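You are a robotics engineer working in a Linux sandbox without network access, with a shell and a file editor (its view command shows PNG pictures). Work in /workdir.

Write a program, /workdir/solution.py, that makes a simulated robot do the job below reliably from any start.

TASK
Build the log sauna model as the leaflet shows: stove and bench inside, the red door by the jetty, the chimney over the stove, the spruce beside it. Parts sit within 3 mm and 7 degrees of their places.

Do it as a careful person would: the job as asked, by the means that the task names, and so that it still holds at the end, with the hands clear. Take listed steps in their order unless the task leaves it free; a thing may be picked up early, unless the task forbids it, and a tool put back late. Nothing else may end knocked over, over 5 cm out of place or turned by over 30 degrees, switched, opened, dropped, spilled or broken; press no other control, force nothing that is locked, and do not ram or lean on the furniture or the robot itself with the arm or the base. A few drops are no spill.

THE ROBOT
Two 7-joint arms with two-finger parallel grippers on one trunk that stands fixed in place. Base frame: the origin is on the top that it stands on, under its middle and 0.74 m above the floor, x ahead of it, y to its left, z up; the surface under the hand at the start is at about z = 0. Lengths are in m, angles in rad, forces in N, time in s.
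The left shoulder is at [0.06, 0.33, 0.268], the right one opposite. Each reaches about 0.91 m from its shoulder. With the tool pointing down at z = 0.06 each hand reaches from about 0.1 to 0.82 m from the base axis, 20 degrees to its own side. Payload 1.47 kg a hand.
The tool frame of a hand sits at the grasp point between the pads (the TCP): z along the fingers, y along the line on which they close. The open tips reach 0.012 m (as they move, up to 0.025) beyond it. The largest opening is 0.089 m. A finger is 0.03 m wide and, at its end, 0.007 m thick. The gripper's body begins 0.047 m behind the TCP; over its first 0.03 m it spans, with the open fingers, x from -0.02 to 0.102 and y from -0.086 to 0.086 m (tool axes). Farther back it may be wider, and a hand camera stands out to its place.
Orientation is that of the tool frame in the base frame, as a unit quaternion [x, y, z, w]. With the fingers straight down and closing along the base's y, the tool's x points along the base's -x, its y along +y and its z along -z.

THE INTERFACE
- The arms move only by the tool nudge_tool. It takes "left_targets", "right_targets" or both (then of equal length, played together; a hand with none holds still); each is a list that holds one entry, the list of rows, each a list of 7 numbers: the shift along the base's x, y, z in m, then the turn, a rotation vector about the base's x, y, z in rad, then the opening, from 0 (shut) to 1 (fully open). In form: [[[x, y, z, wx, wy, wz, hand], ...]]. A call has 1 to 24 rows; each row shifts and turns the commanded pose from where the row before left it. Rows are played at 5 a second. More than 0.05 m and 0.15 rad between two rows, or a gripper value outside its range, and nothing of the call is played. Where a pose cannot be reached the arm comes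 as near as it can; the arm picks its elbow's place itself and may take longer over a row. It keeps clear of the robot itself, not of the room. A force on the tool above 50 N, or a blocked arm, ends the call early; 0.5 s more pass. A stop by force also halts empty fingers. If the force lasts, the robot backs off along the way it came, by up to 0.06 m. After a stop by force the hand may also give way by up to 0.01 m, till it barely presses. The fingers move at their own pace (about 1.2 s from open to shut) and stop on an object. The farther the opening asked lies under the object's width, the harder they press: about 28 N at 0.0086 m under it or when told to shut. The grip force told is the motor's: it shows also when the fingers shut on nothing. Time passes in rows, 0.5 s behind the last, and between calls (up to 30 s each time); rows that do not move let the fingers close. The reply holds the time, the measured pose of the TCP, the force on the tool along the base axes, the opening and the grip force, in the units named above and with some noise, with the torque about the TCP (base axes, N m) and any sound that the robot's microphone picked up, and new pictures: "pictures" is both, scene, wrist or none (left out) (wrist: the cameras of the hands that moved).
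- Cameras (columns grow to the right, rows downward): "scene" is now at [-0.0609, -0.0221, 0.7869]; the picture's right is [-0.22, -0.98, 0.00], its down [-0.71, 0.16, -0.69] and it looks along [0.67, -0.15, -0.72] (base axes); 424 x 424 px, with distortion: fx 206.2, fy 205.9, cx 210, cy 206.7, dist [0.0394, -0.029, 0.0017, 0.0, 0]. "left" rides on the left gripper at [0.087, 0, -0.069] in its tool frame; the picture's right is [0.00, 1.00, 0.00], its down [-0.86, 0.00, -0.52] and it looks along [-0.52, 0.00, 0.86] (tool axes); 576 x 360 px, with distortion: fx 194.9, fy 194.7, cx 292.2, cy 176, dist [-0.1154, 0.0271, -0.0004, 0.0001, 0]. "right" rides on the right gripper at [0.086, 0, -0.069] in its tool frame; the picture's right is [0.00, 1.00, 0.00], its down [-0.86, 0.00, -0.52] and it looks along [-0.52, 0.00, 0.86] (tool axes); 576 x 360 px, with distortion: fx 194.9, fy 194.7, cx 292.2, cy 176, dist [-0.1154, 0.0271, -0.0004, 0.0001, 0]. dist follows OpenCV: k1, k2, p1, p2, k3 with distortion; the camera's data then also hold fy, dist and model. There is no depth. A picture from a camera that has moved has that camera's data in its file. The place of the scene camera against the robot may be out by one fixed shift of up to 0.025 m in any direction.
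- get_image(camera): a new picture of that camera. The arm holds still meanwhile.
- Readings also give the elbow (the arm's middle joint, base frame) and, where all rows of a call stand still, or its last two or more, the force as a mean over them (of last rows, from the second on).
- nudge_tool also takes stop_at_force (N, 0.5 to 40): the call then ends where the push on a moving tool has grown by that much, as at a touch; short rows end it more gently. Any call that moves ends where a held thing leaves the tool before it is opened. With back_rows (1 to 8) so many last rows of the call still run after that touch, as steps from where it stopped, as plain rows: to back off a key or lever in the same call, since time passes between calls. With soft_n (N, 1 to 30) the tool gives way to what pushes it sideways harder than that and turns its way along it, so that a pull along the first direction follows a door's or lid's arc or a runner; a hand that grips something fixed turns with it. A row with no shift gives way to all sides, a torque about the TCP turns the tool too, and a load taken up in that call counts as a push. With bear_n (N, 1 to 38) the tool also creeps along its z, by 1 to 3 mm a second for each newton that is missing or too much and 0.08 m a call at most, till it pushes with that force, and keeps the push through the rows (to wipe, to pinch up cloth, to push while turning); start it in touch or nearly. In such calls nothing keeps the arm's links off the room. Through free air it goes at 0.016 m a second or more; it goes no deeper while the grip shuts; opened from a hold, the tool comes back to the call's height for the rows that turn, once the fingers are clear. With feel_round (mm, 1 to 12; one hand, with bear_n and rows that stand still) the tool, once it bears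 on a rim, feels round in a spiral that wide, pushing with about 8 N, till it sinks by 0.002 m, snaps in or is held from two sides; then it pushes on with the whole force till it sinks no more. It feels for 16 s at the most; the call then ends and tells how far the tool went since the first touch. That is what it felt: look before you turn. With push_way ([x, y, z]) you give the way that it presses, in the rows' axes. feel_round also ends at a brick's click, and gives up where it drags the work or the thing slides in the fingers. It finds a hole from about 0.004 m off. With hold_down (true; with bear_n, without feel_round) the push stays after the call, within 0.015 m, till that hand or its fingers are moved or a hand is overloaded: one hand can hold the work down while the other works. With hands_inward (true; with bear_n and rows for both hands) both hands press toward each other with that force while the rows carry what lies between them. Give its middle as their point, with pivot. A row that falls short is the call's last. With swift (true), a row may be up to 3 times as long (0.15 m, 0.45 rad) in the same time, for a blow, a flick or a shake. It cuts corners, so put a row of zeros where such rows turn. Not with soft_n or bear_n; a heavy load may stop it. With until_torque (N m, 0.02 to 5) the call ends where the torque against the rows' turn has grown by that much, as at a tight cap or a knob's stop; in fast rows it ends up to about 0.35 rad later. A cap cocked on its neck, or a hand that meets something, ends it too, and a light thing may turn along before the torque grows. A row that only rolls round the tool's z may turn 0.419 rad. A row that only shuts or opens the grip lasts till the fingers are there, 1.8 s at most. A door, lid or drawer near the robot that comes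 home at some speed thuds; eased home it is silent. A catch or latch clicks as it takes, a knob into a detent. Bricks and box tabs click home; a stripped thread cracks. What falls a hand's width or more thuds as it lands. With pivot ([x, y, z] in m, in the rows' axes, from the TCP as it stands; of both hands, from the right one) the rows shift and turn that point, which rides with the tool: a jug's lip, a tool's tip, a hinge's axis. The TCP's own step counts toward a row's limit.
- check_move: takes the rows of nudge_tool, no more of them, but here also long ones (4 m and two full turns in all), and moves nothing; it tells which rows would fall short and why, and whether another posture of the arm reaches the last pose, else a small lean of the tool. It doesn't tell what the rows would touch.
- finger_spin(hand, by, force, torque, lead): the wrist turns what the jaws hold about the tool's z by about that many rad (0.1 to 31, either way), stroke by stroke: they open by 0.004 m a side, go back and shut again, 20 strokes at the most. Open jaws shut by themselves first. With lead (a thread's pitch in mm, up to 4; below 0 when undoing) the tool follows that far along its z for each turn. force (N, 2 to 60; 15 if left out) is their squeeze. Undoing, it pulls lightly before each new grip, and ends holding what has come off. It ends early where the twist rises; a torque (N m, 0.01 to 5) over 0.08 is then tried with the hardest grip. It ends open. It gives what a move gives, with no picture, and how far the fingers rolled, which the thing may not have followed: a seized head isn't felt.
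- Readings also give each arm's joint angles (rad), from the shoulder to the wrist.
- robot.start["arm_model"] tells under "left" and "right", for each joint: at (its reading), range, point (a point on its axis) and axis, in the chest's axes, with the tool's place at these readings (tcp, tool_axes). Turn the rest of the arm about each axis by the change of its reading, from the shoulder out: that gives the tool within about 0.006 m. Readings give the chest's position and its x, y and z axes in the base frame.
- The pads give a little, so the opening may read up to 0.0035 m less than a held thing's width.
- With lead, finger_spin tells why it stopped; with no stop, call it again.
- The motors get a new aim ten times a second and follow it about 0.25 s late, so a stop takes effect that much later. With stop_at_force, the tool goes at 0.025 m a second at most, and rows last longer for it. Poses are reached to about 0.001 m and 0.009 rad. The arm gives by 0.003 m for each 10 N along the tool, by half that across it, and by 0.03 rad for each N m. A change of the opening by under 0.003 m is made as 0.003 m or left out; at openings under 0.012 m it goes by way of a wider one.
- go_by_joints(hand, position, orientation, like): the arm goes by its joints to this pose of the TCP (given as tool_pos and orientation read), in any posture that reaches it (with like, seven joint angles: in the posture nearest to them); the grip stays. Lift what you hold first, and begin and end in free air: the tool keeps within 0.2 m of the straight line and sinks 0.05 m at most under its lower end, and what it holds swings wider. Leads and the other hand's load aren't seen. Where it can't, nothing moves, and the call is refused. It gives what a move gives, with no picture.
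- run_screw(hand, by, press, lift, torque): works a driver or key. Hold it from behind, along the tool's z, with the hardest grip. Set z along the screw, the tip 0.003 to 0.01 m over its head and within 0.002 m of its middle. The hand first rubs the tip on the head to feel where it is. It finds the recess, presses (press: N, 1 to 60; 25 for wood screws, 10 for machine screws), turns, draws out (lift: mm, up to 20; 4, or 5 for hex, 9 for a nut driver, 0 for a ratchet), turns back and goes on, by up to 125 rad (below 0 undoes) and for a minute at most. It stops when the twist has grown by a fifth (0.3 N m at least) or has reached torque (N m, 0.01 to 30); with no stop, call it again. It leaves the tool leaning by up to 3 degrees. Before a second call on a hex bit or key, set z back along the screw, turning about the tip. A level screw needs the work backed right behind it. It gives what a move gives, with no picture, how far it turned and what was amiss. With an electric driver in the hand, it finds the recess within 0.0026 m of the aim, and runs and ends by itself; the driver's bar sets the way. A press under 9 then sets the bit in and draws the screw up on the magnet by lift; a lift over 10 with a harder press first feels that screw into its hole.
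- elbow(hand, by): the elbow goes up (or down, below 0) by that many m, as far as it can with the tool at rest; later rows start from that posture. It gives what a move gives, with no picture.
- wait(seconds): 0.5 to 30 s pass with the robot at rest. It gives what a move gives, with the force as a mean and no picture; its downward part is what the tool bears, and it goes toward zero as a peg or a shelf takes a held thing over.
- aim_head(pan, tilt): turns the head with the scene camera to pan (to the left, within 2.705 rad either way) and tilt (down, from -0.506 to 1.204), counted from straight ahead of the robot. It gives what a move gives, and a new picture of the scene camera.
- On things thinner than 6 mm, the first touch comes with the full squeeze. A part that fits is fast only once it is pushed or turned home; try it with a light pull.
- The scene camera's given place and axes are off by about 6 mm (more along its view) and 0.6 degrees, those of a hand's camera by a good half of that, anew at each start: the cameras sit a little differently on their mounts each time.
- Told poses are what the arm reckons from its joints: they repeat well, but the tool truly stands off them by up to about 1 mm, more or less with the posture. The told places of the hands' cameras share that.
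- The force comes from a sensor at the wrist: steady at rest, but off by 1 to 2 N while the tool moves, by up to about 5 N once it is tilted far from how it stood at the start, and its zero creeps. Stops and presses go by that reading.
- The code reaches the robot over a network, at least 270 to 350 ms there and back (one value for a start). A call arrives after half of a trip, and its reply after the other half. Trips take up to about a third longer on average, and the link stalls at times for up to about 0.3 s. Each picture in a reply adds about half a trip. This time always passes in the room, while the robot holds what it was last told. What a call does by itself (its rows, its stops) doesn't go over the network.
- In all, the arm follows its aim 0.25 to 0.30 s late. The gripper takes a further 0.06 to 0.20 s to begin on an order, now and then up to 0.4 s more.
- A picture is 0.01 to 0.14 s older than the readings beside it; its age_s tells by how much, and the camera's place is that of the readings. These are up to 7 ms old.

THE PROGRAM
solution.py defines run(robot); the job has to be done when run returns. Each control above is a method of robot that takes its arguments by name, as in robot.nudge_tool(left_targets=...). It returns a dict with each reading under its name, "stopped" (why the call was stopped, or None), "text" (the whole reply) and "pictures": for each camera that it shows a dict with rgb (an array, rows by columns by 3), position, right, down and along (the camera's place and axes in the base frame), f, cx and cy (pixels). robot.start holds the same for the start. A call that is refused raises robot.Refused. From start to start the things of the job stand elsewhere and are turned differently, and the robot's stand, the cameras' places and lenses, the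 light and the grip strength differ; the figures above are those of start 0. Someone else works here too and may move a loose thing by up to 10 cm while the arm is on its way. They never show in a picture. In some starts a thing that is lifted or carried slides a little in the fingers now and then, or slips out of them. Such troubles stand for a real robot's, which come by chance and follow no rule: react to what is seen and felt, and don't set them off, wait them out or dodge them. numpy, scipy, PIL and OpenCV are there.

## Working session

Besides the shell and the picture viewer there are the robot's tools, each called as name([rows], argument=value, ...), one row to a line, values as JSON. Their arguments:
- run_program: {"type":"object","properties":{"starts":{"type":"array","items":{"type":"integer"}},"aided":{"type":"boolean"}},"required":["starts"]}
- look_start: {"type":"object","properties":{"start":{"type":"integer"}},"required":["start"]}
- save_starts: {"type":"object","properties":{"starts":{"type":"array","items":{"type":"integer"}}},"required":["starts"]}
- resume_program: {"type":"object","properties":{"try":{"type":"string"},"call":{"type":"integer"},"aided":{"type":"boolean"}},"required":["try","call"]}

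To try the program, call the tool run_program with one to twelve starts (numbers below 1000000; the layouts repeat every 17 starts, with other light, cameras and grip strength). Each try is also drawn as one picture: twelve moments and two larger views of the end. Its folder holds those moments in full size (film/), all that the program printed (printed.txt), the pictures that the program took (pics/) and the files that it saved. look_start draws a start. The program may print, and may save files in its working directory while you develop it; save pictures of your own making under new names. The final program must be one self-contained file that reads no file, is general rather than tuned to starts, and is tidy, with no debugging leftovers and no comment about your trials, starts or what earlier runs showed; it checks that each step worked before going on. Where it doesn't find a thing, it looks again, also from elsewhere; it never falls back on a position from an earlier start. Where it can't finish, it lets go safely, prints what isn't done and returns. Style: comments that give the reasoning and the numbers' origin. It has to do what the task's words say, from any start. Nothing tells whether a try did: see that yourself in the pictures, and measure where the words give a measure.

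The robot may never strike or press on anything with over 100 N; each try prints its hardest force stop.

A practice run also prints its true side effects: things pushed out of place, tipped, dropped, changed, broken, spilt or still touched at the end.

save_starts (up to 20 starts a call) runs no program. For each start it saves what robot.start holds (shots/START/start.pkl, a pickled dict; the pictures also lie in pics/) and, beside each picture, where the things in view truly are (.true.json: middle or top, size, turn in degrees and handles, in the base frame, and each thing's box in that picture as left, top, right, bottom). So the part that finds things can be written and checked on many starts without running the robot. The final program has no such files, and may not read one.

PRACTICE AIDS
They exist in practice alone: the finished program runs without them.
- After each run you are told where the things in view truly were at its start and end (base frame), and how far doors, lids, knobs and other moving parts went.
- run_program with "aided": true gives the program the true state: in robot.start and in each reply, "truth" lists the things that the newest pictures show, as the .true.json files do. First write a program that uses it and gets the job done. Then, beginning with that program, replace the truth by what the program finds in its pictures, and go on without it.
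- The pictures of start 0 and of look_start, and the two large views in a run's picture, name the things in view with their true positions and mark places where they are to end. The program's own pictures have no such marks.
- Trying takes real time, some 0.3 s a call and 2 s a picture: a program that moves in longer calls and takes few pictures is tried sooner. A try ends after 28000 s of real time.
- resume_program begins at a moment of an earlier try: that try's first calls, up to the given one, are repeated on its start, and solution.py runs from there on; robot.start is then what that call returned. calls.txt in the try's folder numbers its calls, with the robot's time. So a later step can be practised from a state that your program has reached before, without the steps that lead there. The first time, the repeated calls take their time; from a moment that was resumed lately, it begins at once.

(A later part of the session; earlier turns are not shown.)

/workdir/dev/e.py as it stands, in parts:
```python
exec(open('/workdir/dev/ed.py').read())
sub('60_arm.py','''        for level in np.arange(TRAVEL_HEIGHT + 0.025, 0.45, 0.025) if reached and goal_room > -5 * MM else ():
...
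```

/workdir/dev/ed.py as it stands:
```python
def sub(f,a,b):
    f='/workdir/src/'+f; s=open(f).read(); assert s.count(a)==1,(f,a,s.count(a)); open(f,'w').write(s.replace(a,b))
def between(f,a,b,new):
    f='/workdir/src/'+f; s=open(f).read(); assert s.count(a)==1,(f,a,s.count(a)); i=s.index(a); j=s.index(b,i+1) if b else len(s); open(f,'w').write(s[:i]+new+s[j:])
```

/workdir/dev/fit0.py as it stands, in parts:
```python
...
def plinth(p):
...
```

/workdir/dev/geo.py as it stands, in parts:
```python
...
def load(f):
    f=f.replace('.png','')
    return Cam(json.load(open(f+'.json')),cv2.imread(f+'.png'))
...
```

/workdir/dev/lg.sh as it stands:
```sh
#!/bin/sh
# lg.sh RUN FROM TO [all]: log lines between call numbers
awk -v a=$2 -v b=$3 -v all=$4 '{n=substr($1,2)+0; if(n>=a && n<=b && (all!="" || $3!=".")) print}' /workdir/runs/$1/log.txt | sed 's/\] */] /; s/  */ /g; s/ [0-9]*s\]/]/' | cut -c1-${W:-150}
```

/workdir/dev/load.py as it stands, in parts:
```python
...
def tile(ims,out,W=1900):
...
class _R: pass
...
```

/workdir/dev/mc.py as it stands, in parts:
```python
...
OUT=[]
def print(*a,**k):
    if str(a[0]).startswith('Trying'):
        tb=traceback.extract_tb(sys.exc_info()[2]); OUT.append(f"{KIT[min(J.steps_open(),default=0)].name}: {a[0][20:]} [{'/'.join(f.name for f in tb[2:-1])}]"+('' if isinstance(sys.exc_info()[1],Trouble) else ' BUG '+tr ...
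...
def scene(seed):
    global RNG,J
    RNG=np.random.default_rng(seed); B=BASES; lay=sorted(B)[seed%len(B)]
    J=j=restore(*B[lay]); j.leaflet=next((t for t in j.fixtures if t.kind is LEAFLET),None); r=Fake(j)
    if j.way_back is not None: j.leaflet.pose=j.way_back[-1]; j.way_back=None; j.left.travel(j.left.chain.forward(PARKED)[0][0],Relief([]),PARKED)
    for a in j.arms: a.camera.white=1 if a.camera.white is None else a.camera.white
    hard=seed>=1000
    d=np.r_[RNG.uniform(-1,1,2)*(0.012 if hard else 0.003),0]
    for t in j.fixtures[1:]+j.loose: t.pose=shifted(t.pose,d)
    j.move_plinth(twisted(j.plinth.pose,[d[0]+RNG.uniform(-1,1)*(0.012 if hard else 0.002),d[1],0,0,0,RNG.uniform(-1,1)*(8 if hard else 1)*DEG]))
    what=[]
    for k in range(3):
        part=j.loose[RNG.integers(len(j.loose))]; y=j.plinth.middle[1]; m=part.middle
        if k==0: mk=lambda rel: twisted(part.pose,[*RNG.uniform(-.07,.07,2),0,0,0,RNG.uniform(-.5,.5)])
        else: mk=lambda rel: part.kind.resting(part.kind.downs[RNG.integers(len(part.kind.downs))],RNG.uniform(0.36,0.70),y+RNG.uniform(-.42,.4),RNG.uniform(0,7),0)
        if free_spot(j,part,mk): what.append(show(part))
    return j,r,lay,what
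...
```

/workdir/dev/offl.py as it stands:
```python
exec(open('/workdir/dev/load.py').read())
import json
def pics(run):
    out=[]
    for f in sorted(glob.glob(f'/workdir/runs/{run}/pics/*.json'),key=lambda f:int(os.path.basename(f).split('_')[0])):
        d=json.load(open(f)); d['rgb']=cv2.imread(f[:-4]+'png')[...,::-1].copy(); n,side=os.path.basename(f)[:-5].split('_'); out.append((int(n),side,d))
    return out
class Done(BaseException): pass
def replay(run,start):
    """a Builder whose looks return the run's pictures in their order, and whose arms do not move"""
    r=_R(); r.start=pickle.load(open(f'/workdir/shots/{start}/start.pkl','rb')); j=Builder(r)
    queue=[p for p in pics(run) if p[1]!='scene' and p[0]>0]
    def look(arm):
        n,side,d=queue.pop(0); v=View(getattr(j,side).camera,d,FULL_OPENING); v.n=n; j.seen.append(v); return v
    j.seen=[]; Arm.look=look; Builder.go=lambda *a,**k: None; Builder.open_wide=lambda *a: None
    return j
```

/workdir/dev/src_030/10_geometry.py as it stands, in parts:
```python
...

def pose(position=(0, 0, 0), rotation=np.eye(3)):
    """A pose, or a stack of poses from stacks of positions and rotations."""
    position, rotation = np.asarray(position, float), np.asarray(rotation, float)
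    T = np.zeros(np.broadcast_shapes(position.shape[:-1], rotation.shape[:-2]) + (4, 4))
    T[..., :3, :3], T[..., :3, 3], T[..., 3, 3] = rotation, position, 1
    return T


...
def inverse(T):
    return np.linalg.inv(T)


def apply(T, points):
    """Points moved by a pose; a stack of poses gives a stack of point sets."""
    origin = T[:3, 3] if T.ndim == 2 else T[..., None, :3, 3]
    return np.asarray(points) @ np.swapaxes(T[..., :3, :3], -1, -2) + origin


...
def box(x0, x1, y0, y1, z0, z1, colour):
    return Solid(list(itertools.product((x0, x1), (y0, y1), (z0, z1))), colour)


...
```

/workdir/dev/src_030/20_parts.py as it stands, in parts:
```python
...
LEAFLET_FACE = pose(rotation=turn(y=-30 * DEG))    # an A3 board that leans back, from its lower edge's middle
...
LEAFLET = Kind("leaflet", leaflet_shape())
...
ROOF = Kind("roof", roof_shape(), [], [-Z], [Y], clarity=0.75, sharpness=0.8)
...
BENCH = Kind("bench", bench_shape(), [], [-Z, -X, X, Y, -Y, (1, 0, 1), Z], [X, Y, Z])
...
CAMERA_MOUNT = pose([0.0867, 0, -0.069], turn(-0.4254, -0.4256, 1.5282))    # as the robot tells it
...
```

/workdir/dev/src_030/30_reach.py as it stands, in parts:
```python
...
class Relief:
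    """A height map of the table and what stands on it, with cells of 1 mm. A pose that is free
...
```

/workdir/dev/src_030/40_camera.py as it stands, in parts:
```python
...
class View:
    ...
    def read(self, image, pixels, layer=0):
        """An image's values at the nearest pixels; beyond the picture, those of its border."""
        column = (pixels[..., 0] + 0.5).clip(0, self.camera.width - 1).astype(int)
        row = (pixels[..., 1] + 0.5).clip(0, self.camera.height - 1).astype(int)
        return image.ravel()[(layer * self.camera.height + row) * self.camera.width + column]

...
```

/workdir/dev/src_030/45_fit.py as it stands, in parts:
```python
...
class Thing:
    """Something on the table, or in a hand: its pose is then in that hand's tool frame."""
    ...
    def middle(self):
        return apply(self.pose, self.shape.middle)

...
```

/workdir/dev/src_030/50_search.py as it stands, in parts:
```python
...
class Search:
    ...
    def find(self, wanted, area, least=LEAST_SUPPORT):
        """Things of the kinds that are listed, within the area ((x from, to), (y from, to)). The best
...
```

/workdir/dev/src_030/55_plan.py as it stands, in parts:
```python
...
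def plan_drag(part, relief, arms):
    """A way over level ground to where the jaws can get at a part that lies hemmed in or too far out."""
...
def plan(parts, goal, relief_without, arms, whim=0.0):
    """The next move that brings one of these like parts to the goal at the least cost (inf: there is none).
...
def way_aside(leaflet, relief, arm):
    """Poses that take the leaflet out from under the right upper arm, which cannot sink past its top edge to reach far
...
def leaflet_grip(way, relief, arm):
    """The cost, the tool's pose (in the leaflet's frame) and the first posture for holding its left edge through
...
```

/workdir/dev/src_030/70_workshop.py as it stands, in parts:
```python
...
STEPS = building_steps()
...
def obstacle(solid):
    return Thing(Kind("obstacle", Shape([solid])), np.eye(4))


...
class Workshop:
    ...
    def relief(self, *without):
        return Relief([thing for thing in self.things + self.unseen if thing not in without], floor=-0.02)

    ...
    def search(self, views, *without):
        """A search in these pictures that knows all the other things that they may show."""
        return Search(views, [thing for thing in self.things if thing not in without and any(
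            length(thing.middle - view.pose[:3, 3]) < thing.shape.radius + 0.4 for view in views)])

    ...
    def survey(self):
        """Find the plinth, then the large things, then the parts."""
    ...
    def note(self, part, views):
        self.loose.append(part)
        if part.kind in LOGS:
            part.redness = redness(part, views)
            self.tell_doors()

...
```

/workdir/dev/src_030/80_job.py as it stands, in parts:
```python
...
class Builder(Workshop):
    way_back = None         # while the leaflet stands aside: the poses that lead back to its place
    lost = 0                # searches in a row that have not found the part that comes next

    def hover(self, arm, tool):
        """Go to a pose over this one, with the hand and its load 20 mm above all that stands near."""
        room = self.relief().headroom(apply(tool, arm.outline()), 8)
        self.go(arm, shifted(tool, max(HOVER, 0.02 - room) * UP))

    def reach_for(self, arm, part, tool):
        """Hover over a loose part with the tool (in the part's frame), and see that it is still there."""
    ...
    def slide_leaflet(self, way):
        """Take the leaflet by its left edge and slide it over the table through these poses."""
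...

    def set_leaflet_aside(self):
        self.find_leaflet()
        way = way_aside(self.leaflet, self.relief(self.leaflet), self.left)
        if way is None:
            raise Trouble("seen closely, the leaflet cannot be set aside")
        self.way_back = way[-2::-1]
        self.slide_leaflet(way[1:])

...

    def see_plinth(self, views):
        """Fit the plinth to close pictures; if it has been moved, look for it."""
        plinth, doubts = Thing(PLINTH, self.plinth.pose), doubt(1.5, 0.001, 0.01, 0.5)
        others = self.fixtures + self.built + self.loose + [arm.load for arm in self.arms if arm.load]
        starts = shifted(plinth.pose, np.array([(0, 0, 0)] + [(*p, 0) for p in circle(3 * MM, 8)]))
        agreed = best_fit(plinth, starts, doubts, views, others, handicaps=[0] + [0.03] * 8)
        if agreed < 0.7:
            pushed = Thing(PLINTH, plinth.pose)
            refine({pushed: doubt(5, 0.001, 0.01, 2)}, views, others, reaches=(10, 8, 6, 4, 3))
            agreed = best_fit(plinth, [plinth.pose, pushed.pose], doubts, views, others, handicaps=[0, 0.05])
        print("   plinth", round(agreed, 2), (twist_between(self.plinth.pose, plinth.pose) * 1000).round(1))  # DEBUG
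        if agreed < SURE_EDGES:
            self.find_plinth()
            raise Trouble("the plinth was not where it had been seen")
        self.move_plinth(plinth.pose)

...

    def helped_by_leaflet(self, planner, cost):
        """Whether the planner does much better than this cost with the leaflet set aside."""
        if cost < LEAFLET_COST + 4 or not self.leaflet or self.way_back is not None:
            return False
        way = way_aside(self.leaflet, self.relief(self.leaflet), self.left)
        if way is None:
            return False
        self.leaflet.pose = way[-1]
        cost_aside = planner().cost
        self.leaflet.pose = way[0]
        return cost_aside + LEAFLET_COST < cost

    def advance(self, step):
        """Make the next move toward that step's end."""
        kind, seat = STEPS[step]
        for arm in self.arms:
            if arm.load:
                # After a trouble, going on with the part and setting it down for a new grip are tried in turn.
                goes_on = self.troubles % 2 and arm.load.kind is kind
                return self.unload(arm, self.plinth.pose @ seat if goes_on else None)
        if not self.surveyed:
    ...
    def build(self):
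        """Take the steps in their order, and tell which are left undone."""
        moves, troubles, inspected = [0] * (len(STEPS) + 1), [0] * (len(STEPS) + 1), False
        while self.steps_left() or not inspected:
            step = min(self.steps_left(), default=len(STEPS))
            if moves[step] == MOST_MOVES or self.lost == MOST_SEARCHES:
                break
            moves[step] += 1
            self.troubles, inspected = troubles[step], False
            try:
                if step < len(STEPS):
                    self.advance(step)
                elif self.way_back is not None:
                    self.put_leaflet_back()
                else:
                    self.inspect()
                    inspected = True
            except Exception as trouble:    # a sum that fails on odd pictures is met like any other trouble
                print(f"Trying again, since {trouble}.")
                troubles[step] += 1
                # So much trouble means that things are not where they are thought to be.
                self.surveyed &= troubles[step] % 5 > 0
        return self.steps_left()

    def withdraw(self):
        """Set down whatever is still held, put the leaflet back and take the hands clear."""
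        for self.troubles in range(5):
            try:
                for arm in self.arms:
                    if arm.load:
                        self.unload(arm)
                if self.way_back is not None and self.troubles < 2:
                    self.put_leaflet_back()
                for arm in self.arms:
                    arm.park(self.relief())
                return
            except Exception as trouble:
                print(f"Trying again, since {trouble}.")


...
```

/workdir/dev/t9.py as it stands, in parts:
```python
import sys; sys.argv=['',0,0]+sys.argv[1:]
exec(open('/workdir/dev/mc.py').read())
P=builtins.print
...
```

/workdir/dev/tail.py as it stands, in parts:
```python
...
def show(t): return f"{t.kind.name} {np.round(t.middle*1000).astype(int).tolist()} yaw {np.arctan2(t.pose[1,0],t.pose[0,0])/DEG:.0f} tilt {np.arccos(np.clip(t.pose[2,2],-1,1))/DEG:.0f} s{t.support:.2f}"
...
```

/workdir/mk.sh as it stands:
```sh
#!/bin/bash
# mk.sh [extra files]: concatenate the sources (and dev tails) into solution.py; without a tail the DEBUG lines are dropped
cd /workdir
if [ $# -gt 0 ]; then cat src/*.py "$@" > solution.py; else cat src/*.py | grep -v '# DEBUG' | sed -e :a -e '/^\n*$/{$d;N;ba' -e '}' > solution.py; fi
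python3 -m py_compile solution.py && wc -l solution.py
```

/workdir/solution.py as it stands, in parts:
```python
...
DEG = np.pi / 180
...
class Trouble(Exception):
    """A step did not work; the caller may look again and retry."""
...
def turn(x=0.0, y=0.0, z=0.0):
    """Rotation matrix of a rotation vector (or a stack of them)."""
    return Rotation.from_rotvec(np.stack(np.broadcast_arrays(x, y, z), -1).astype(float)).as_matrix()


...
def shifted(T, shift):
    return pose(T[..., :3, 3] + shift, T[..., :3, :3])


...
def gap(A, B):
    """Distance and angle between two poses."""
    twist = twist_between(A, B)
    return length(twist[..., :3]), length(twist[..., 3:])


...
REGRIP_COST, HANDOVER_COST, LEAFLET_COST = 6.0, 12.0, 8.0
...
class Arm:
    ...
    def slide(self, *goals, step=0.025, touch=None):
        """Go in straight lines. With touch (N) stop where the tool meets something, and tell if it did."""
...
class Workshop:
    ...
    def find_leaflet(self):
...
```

```bash
cd /workdir && cat > dev/t8.py <<'E'
exec(open('/workdir/dev/offl.py').read())
j=replay('032_start116',116)
class S(BaseException): pass
def fm(s,views):
    y=s.plinth.middle[1]; search=s.search(views)
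    for g in ([ROOF],[BENCH]):
        for p in search.find(g,((0.4,0.77),(-1.0,-0.75))): s.note(p,views)
    raise S
Builder.find_missing=fm
try: j.survey()
except S: pass
print([(show(t),round(t.support,2)) for t in j.loose])
pickle.dump([(t.kind.name,t.pose) for t in j.loose+j.fixtures[1:]+[j.plinth]],open('/tmp/w116.pkl','wb'))
lf=j.leaflet; way=way_aside(lf,j.relief(lf),j.left); b=[t for t in j.loose if t.kind is BENCH]
for place in (lf.pose,way[-1]):
    lf.pose=place
    print(show(lf),plan(b,j.plinth.pose@STEPS[1][1],j.relief,j.arms).cost,plan_drag(b[0],j.relief(b[0]),j.arms).cost)
for n,side,d in pics('032_start116')[16:50]:
    T=pose(d['position'],np.array([d['right'],d['down'],d['along']]).T)@inverse(CAMERA_MOUNT); print(n,side[0],(T[:3,3]*1000).round().astype(int),end=' | ')
E
time OMP_NUM_THREADS=1 python dev/t8.py
```

```text
[('roof [492, -875, 39] yaw 92 tilt 0', np.float64(0.43)), ('bench [681, -835, 25] yaw 17 tilt 0', np.float64(0.77))]
leaflet [255, -453, 130] yaw 3 tilt 0 inf inf
leaflet [209, -718, 130] yaw -10 tilt 0 5.4036202141431104 2.9695310932862986
40 r [ 451 -151  190] | 43 r [561 -36 211] | 47 r [ 496 -840  143] | 50 r [ 451 -860  139] | 53 r [ 470 -843  141] | 57 r [ 417 -198  116] | 60 r [ 398 -152  116] | 62 r [ 396 -161  117] | 67 r [ 566 -813  115] | 72 r [ 576 -823  122] | 77 r [ 526 -823  134] | 81 r [ 592 -836   95] | 89 r [ 592 -838   95] | 96 r [ 543 -467   99] | 105 r [ 543 -466   98] | 109 r [ 472 -303  220] | 111 r [ 471 -503  220] | 128 r [ 471 -338  220] | 130 r [ 471 -537  220] | 133 r [ 614 -810  138] | 136 r [ 647 -776  105] | 139 r [ 635 -793  144] | 142 r [ 492 -844  125] | 149 r [ 490 -844  124] | 155 r [420  11 117] | 164 r [420  12 116] | 169 r [ 652 -671   85] | 176 r [ 654 -671   85] | 181 r [618 -28  77] | 189 r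 [618 -28  76] | 194 r [ 608 -669   85] | 201 r [ 607 -670   85] | 206 r [ 344 -764   76] | 214 r [ 343 -763   76] | 
real	0m54.068s
user	0m52.633s
sys	0m1.388s
```

```bash
cd /workdir && sed -n '96,126p' runs/032_start116/calls.txt | tr '\n' ';'; echo; ls runs/032_start116/film; cat > dev/t8.py <<'E'
exec(open('/workdir/dev/offl.py').read())
P={n:d for n,s,d in pics('032_start116')}
tile([P[n]['rgb'][...,::-1] for n in (109,111,128,130)],'/tmp/a.png',1200)
E
python dev/t8.py; W=170 dev/lg.sh 028_start65 100 116 all | head -30
```

```text
96 281.9 s nudge_tool;97 284.7 s nudge_tool;98 288.2 s go_by_joints;99 291.3 s go_by_joints;100 293.6 s go_by_joints;101 294.7 s nudge_tool;102 296.5 s go_by_joints;103 297.6 s nudge_tool;104 315.3 s go_by_joints;105 316.4 s nudge_tool;106 321.5 s go_by_joints;107 323.6 s nudge_tool;108 324.7 s nudge_tool;109 326.5 s nudge_tool;110 328.8 s go_by_joints;111 329.9 s nudge_tool;112 351.8 s go_by_joints;113 353.7 s nudge_tool;114 356.1 s nudge_tool;115 358.0 s nudge_tool;116 359.6 s nudge_tool;117 362.1 s nudge_tool;118 363.8 s nudge_tool;119 365.9 s nudge_tool;120 366.9 s nudge_tool;121 368.9 s nudge_tool;122 370.9 s go_by_joints;123 372.5 s go_by_joints;124 376.7 s nudge_tool;125 377.8 s nudge_tool;126 379.9 s nudge_tool;
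00_0s.png
01_43s.png
02_69s.png
03_147s.png
04_197s.png
05_276s.png
06_371s.png
07_517s.png
08_684s.png
09_940s.png
10_1105s.png
11_1286s.png
[100] . r play/look t277 [ 470. -502.4 220. ] o88.3 [-0.2 0.7 0.2] 
[100] leaflet leaflet [256, -450, 130] yaw 3 tilt 0 s0.38
[100] slide_leaflet to leaflet [209, -718, 130] yaw -10 tilt 0 s0.00
[101] . l play/open_to t282 [307. 719. 329.5] o49.9 [ 0.1 -0.1 0.2] 
[101] way r [-0.15 -0.07 -0.24 2.14 -0.02 1.07 -0.19] [ 0. -0.05 -1. 1.77 0. 1.44 0. ]
[102] . r follow/travel t285 [ 307.8 -718.7 329.7] o88.3 [0.4 0.3 0.3] 
[102] way l [-0.05 -0.05 -0.95 1.78 -0. 1.44 0. ] [ 0.36 0.17 0.7 2.62 2.63 1.17 -0.44]
[103] . l follow/travel t288 [525.7 176.4 269.6] o49.9 [ 0. -0.1 0.2] 
[104] . l follow/travel t291 [ 223.4 -170. 188.9] o49.9 [ 0.3 -0.6 0.4] 
[105] . l play/slide t293 [ 223.8 -171.3 172.2] o49.9 [ 0.5 -0.3 0.6] 
[106] . l play/slide t297 [ 227.6 -241. 172.6] o49.9 [ 0.1 -0.3 0.2] 
[107] . l play/open_to t299 [ 227.8 -240.8 173.5] o2.9 [ 1. -0.6 2.7] 
[108] . l play/slide t309 [ 227.7 -427.3 172.7] o2.9 [0.2 1.7 4.7] 
[109] . l play/slide t313 [ 228.3 -508.1 172.5] o2.9 [0. 1.7 3.9] 
[110] . l play/open_to t315 [ 228.2 -507.4 171.1] o50.4 [ 0.3 -0.4 0.5] 
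[111] . l play/slide t317 [ 241.2 -439.2 171.7] o50.4 [ 0.1 -0.5 0.6] 
[111] way l [ 0.82 0.95 0.56 1.44 2.25 0.68 -0.27] [ 0. -0.05 -1. 1.77 0. 1.44 0. ]
[112] . l play/slide t319 [ 241.3 -439. 188.4] o50.4 [ 0.3 -0.3 0.3] 
[113] . l follow/travel t321 [651.7 19.3 261.1] o50.4 [ 0.3 -0.3 0.3] 
[114] . l follow/travel t323 [488.1 600.2 323.4] o50.4 [-0.3 -0.2 -0.4] 
[115] . l follow/travel t326 [308.1 718.5 329.8] o50.4 [-0.1 -0.2 -0.1] 
[115] way r [-0.04 -0.05 -0.96 1.77 0. 1.44 -0. ] [-0.27 0.03 -0.27 2.03 0.01 1.08 -0.27]
[116] . r follow/travel t328 [ 469.6 -571.3 220.7] o88.3 [0.5 0.8 0.3] 
```

View /tmp/a.png

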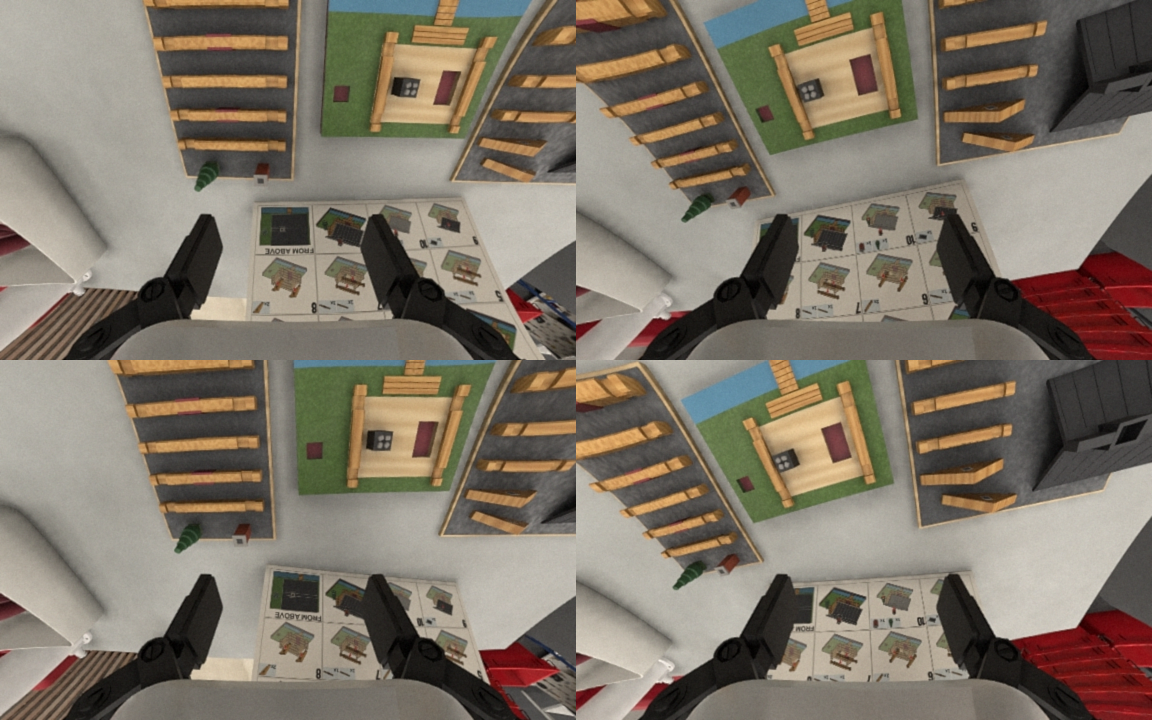

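```bash
cd /workdir && sed -n '84,101p' runs/032_start116/calls.txt | tr '\n' ';'; echo; grep -h -A14 "slide_leaflet to" runs/02[0-8]*/log.txt | grep "l play" | grep -v "\[[0-9. -]*\] *$" | cut -c1-220 | head; cat > dev/t8.py <<'E'
exec(open('/workdir/dev/offl.py').read())
r=_R(); r.start=pickle.load(open('/workdir/shots/116/start.pkl','rb')); j=Builder(r)
K={k.name:k for k in globals().values() if isinstance(k,Kind)}
T=[Thing(K[n],p) for n,p in pickle.load(open('/tmp/w116.pkl','rb'))]
lf=[t for t in T if t.kind is LEAFLET][0]; rel=Relief([t for t in T if t is not lf]+[obstacle(box(100,850,-458+560,1000,0,100,'white'))],floor=-0.02)
way=way_aside(lf,rel,j.left); c,tool,q=leaflet_grip(way,rel,j.left)
print(c,q,(inverse(LEAFLET_FACE)@tool).round(3)); 
for w in way: print((w@tool)[:3,3],apply(w,[[-0.165,0.211,0],[-0.165,-0.211,0],[0,0.211,0],[0,-0.211,0]]).round(3).tolist())
E
python dev/t8.py
```

```text
84 248.3 s go_by_joints;85 249.4 s nudge_tool;86 251.8 s go_by_joints;87 253.7 s nudge_tool;88 260.0 s nudge_tool;89 262.1 s go_by_joints;90 265.3 s go_by_joints;91 268.8 s go_by_joints;92 270.0 s go_by_joints;93 274.1 s nudge_tool;94 275.9 s nudge_tool;95 280.2 s nudge_tool;96 281.9 s nudge_tool;97 284.7 s nudge_tool;98 288.2 s go_by_joints;99 291.3 s go_by_joints;100 293.6 s go_by_joints;101 294.7 s nudge_tool;
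3.8043399149893724 [[ 0.775  0.136  0.35   2.601  2.707  1.175 -0.397]] [[-0.     1.     0.    -0.002]
 [ 0.     0.    -1.     0.211]
 [-1.     0.     0.     0.18 ]
 [ 0.     0.     0.     1.   ]]
[ 0.236 -0.243  0.155] [[0.163, -0.247, -0.0], [0.184, -0.668, 0.0], [0.328, -0.238, -0.0], [0.349, -0.66, 0.0]]
[ 0.238 -0.223  0.155] [[0.166, -0.21, -0.0], [0.092, -0.625, -0.0], [0.328, -0.238, -0.0], [0.255, -0.654, -0.0]]
[ 0.237 -0.509  0.155] [[0.165, -0.496, 0.0], [0.091, -0.912, 0.0], [0.327, -0.525, 0.0], [0.254, -0.941, 0.0]]
```

View /workdir/runs/032_start116/film/05_276s.png

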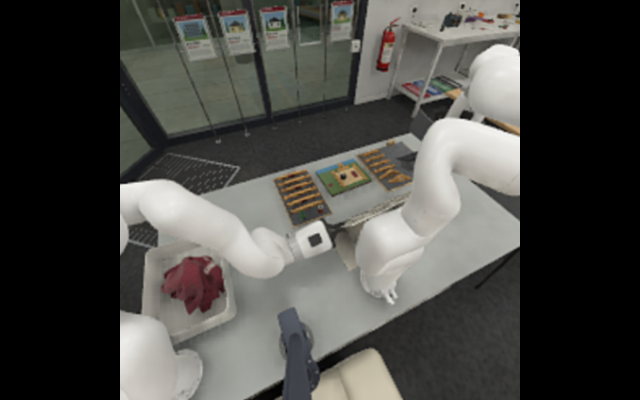

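```bash
cd /workdir && cp solution.py dev/solution_032.py && cat > dev/probe.py <<'E'


import pickle
def run(robot):
    now = robot.start
    robot.start = pickle.load(open('/workdir/shots/116/start.pkl', 'rb'))
    arm = Arm(robot, 'left'); arm.read(now); arm.asked_opening = 0
    print(now['text'][-700:])
    lf = [p for n, p in pickle.load(open('/tmp/w116.pkl', 'rb')) if n == 'leaflet'][0]
    end = apply(lf, [0, 0.211, 0])
    swung = pose(end, turn(z=-10 * DEG)) @ pose([0, -0.211, 0]); along = turn(z=-3 * DEG) @ lf[:3, 1]
    way = np.array([swung, shifted(swung, (-0.525 - end[1]) * along)]) @ inverse(lf) @ arm.pose
    old = Arm.read
    def read(a, r):
        old(a, r); print(r['clock'], a.told[:3, 3].round(4), a.opening, a.force, r['left_wrist_torque'], a.joints.round(2), r['stopped'], [l for l in r['text'].splitlines() if 'sound' in l or 'heard' in l])
    Arm.read = read
    if arm.slide(*way, step=0.01, touch=15):
        arm.slide(way[-1], step=0.01, touch=15)
E
cp /tmp/w116.pkl dev/ && sed -i "s#/tmp/w116#/workdir/dev/w116#" dev/probe.py && ./mk.sh dev/probe.py
```

```text
2634 solution.py
```

resume_program(try="032_start116", call=94)

```text
start 116: the program ran to its end; ended at 291 s after 2 calls; force stops 0; side effects: sauna leaflet is still touched; picture: runs/034_start116/film.png
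truly, at the start (base frame, m): sauna plinth middle [0.56, -0.459, 0.015], turned 92.0 degrees; model stove middle [0.595, -0.857, 0.027], turned -79.0 degrees; model sauna bench middle [0.681, -0.835, 0.025], turned 18.0 degrees; door log middle [0.67, -0.215, 0.019], turned 90.0 degrees; long log middle [0.626, -0.215, 0.019], turned 90.0 degrees; short log middle [0.653, -0.676, 0.019], turned 90.0 degrees; short log middle [0.607, -0.676, 0.019], turned 90.0 degrees; door log middle [0.582, -0.215, 0.019], turned 90.0 degrees; long log middle [0.538, -0.215, 0.019], turned 90.0 degrees; short log middle [0.561, -0.676, 0.019], turned 90.0 degrees; short log middle [0.515, -0.676, 0.019], turned 90.0 degrees; door log middle [0.494, -0.215, 0.019], turned 90.0 degrees; long log middle [0.45, -0.215, 0.019], turned 90.0 degrees; model gable middle [0.469, -0.676, 0.03], turned 90.0 degrees; model gable middle [0.421, -0.704, 0.03], turned -101.0 degrees; model roof middle [0.491, -0.876, 0.039], turned 92.0 degrees
truly, at the end (base frame, m): sauna plinth middle [0.56, -0.459, 0.015], turned 92.0 degrees; model stove middle [0.541, -0.447, 0.031], turned 92.0 degrees; model sauna bench middle [0.681, -0.835, 0.025], turned 18.0 degrees; door log middle [0.67, -0.215, 0.019], turned 90.0 degrees; long log middle [0.626, -0.215, 0.019], turned 90.0 degrees; short log middle [0.653, -0.676, 0.019], turned 90.0 degrees; short log middle [0.607, -0.676, 0.019], turned 90.0 degrees; door log middle [0.582, -0.215, 0.019], turned 90.0 degrees; long log middle [0.538, -0.215, 0.019], turned 90.0 degrees; short log middle [0.561, -0.676, 0.019], turned 90.0 degrees; short log middle [0.515, -0.676, 0.019], turned 90.0 degrees; door log middle [0.494, -0.215, 0.019],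 turned 90.0 degrees; long log middle [0.45, -0.215, 0.019], turned 90.0 degrees; model gable middle [0.469, -0.676, 0.03], turned 90.0 degrees; model gable middle [0.421, -0.704, 0.03], turned -101.0 degrees; model roof middle [0.491, -0.876, 0.039], turned 92.0 degrees
opening: 0.0032
left_finger_force: 24.3
left_joint angles: [0.534, 0.483, 0.607, 2.347, 2.67, 1.121, -0.595]
left_elbow: [0.1949, 0.2149, 0.507]
right_tool_pos: [0.307, -0.7194, 0.3306]
right_orientation: [0.877, -0.479, -0.009, -0.029]
right_force: [-0.3, 0.0, 0.2]
right_mean force: [-0.17, -0.12, 0.09]
right_wrist_torque: [0.0, -0.04, 0.0]
right_opening: 0.0888
right_finger_force: 0.1
right_joint angles: [-0.056, -0.044, -0.948, 1.766, 0.007, 1.443, -0.005]
right_elbow: [0.0761, -0.3739, 0.5618]
left joints allow a turn about the tool's z of: [2.618, -5.411]
chest position: [0.0001, 0.0, 0.2681]
chest axes: [[1.0, 0.0, 0.0], [0.0, 1.0, 0.0], [0.0, 0.0, 1.0]]
head pan, tilt: [-0.422, 0.892]
286.1 [ 0.228  -0.4304  0.1564] 0.0028 [-3.6  2.8  6.7] [0.47, -0.09, 0.52] [ 0.84  0.94  0.53  1.51  2.3   0.74 -0.32] None []
290.4 [ 0.2276 -0.5093  0.1563] 0.0028 [-3.6  2.5  6.2] [0.52, -0.15, 0.58] [ 1.05  1.18  0.47  1.    2.17  0.56 -0.12] None []
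```

```bash
cd /workdir && python - <<'E'
exec(open('/workdir/dev/ed.py').read())
sub('80_job.py',"    way_back = None         # while the leaflet stands aside: the poses that lead back to its place\n","    leaflet_way = None      # while the leaflet is out of its place: the poses that lead from there to one aside\n")
between('80_job.py','    def set_leaflet_aside(self):','    def see_plinth(','''    def way_for_leaflet(self):
        if self.leaflet_way is not None:
            return self.leaflet_way
        return way_aside(self.leaflet, self.relief(self.leaflet), self.left)

    def set_leaflet_aside(self):
        self.find_leaflet()
        way = self.leaflet_way = self.way_for_leaflet()
        if way is None:
            raise Trouble("seen closely, the leaflet cannot be set aside")
        # After a push that fell short it is swung back already.
        swung = gap(self.leaflet.pose, way[-1])[1] < 4 * DEG
        self.slide_leaflet(way[-1:] if swung else way[1:])

    def put_leaflet_back(self):
        self.find_leaflet()
        self.slide_leaflet(self.leaflet_way[-2::-1])
        distance, angle = gap(self.leaflet.pose, self.leaflet_way[0])
        print("   leaflet back", round(distance * 1000), round(angle / DEG, 1))  # DEBUG
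        if distance < 0.02 and angle < 5 * DEG:
            self.leaflet_way = None

''')
between('80_job.py','    def helped_by_leaflet(','    def advance(','''    def helped_by_leaflet(self, planner, cost):
        """Whether the planner does much better than this cost with the leaflet set aside, or all the way aside."""
        way = self.way_for_leaflet() if self.leaflet and cost >= LEAFLET_COST + 4 else None
        if way is None or gap(self.leaflet.pose, way[-1])[0] < 0.02:
            return False
        present, self.leaflet.pose = self.leaflet.pose, way[-1]
        cost_aside = planner().cost
        self.leaflet.pose = present
        return cost_aside + LEAFLET_COST < cost

''')
sub('80_job.py',"elif self.way_back is not None:","elif self.leaflet_way is not None:")
sub('80_job.py',"if self.way_back is not None and self.troubles < 2:","if self.leaflet_way is not None and self.troubles < 2:")
s=open('dev/mc.py').read()
s=s.replace("if j.way_back is not None:","if getattr(j,'way_back',None) is not None:")
open('dev/mc.py','w').write(s)
E
grep -n way_back src/*.py; ./mk.sh; awk 'length>120' solution.py; grep -c "DEBUG\|pickle" solution.py
cat > dev/t8.py <<'E'
import sys; sys.argv=['',0,0]
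exec(open('/workdir/dev/mc.py').read())
P=builtins.print
j,r,lay,what=scene(31); o=Builder.slide_leaflet; N=[0]
def sl(s,way):
    N[0]+=1
    if N[0]==1: way=[way[0],shifted(way[0],[0,-0.03,0])]
    o(s,way); P('slid',len(way),show(s.leaflet))
Builder.slide_leaflet=sl
P(lay,j.build(),OUT); j.withdraw(); P(show(j.leaflet),j.leaflet_way)
E
OMP_NUM_THREADS=1 timeout 200 python dev/t8.py; rm -rf dev/src_035; cp -r src dev/src_035
```

```text
2607 solution.py
0
slid 2 leaflet [213, -461, 130] yaw -10 tilt 0
slid 1 leaflet [212, -718, 130] yaw -10 tilt 0
slid 2 leaflet [259, -453, 130] yaw 3 tilt 0
14 [] []
leaflet [259, -453, 130] yaw 3 tilt 0 None
```

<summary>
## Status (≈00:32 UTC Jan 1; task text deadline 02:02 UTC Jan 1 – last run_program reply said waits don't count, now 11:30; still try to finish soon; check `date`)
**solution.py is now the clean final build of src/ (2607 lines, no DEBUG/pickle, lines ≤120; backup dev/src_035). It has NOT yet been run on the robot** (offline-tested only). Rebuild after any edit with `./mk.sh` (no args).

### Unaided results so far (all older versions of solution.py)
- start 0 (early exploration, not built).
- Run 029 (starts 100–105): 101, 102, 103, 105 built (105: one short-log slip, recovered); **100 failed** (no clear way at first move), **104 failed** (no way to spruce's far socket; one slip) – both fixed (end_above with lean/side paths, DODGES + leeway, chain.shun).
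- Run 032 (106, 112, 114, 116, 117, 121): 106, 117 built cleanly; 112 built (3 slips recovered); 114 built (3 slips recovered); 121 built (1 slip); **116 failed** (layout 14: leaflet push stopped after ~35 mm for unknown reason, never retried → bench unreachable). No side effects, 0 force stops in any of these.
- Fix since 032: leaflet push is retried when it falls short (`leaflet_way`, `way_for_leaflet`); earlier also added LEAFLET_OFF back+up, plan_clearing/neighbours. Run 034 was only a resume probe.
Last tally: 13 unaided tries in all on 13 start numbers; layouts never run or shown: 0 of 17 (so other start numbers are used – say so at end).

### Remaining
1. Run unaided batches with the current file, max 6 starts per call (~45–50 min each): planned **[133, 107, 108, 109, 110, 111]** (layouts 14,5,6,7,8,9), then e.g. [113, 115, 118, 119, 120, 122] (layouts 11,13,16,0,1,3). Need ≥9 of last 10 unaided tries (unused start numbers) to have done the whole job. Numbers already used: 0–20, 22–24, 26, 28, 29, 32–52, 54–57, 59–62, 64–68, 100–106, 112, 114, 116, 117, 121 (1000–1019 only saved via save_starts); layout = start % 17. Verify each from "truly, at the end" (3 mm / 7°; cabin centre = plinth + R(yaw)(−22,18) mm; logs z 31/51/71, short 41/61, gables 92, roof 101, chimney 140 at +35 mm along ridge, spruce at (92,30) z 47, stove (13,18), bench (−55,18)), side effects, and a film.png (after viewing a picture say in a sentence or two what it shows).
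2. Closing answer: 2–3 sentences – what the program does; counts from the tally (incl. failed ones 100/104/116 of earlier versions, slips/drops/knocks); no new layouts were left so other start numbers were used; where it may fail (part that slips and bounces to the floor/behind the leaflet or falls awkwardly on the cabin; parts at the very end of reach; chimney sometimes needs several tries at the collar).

```bash
cd /workdir && wc -l solution.py && OMP_NUM_THREADS=1 python -c "import ast,sys;ast.parse(open('solution.py').read());print('ok')" && ls; ps aux | grep -v grep | grep python | head
```

```text
2607 solution.py
ok
__pycache__
dev
mk.sh
pics
runs
shots
solution.py
src
start0
tr.py
v
```

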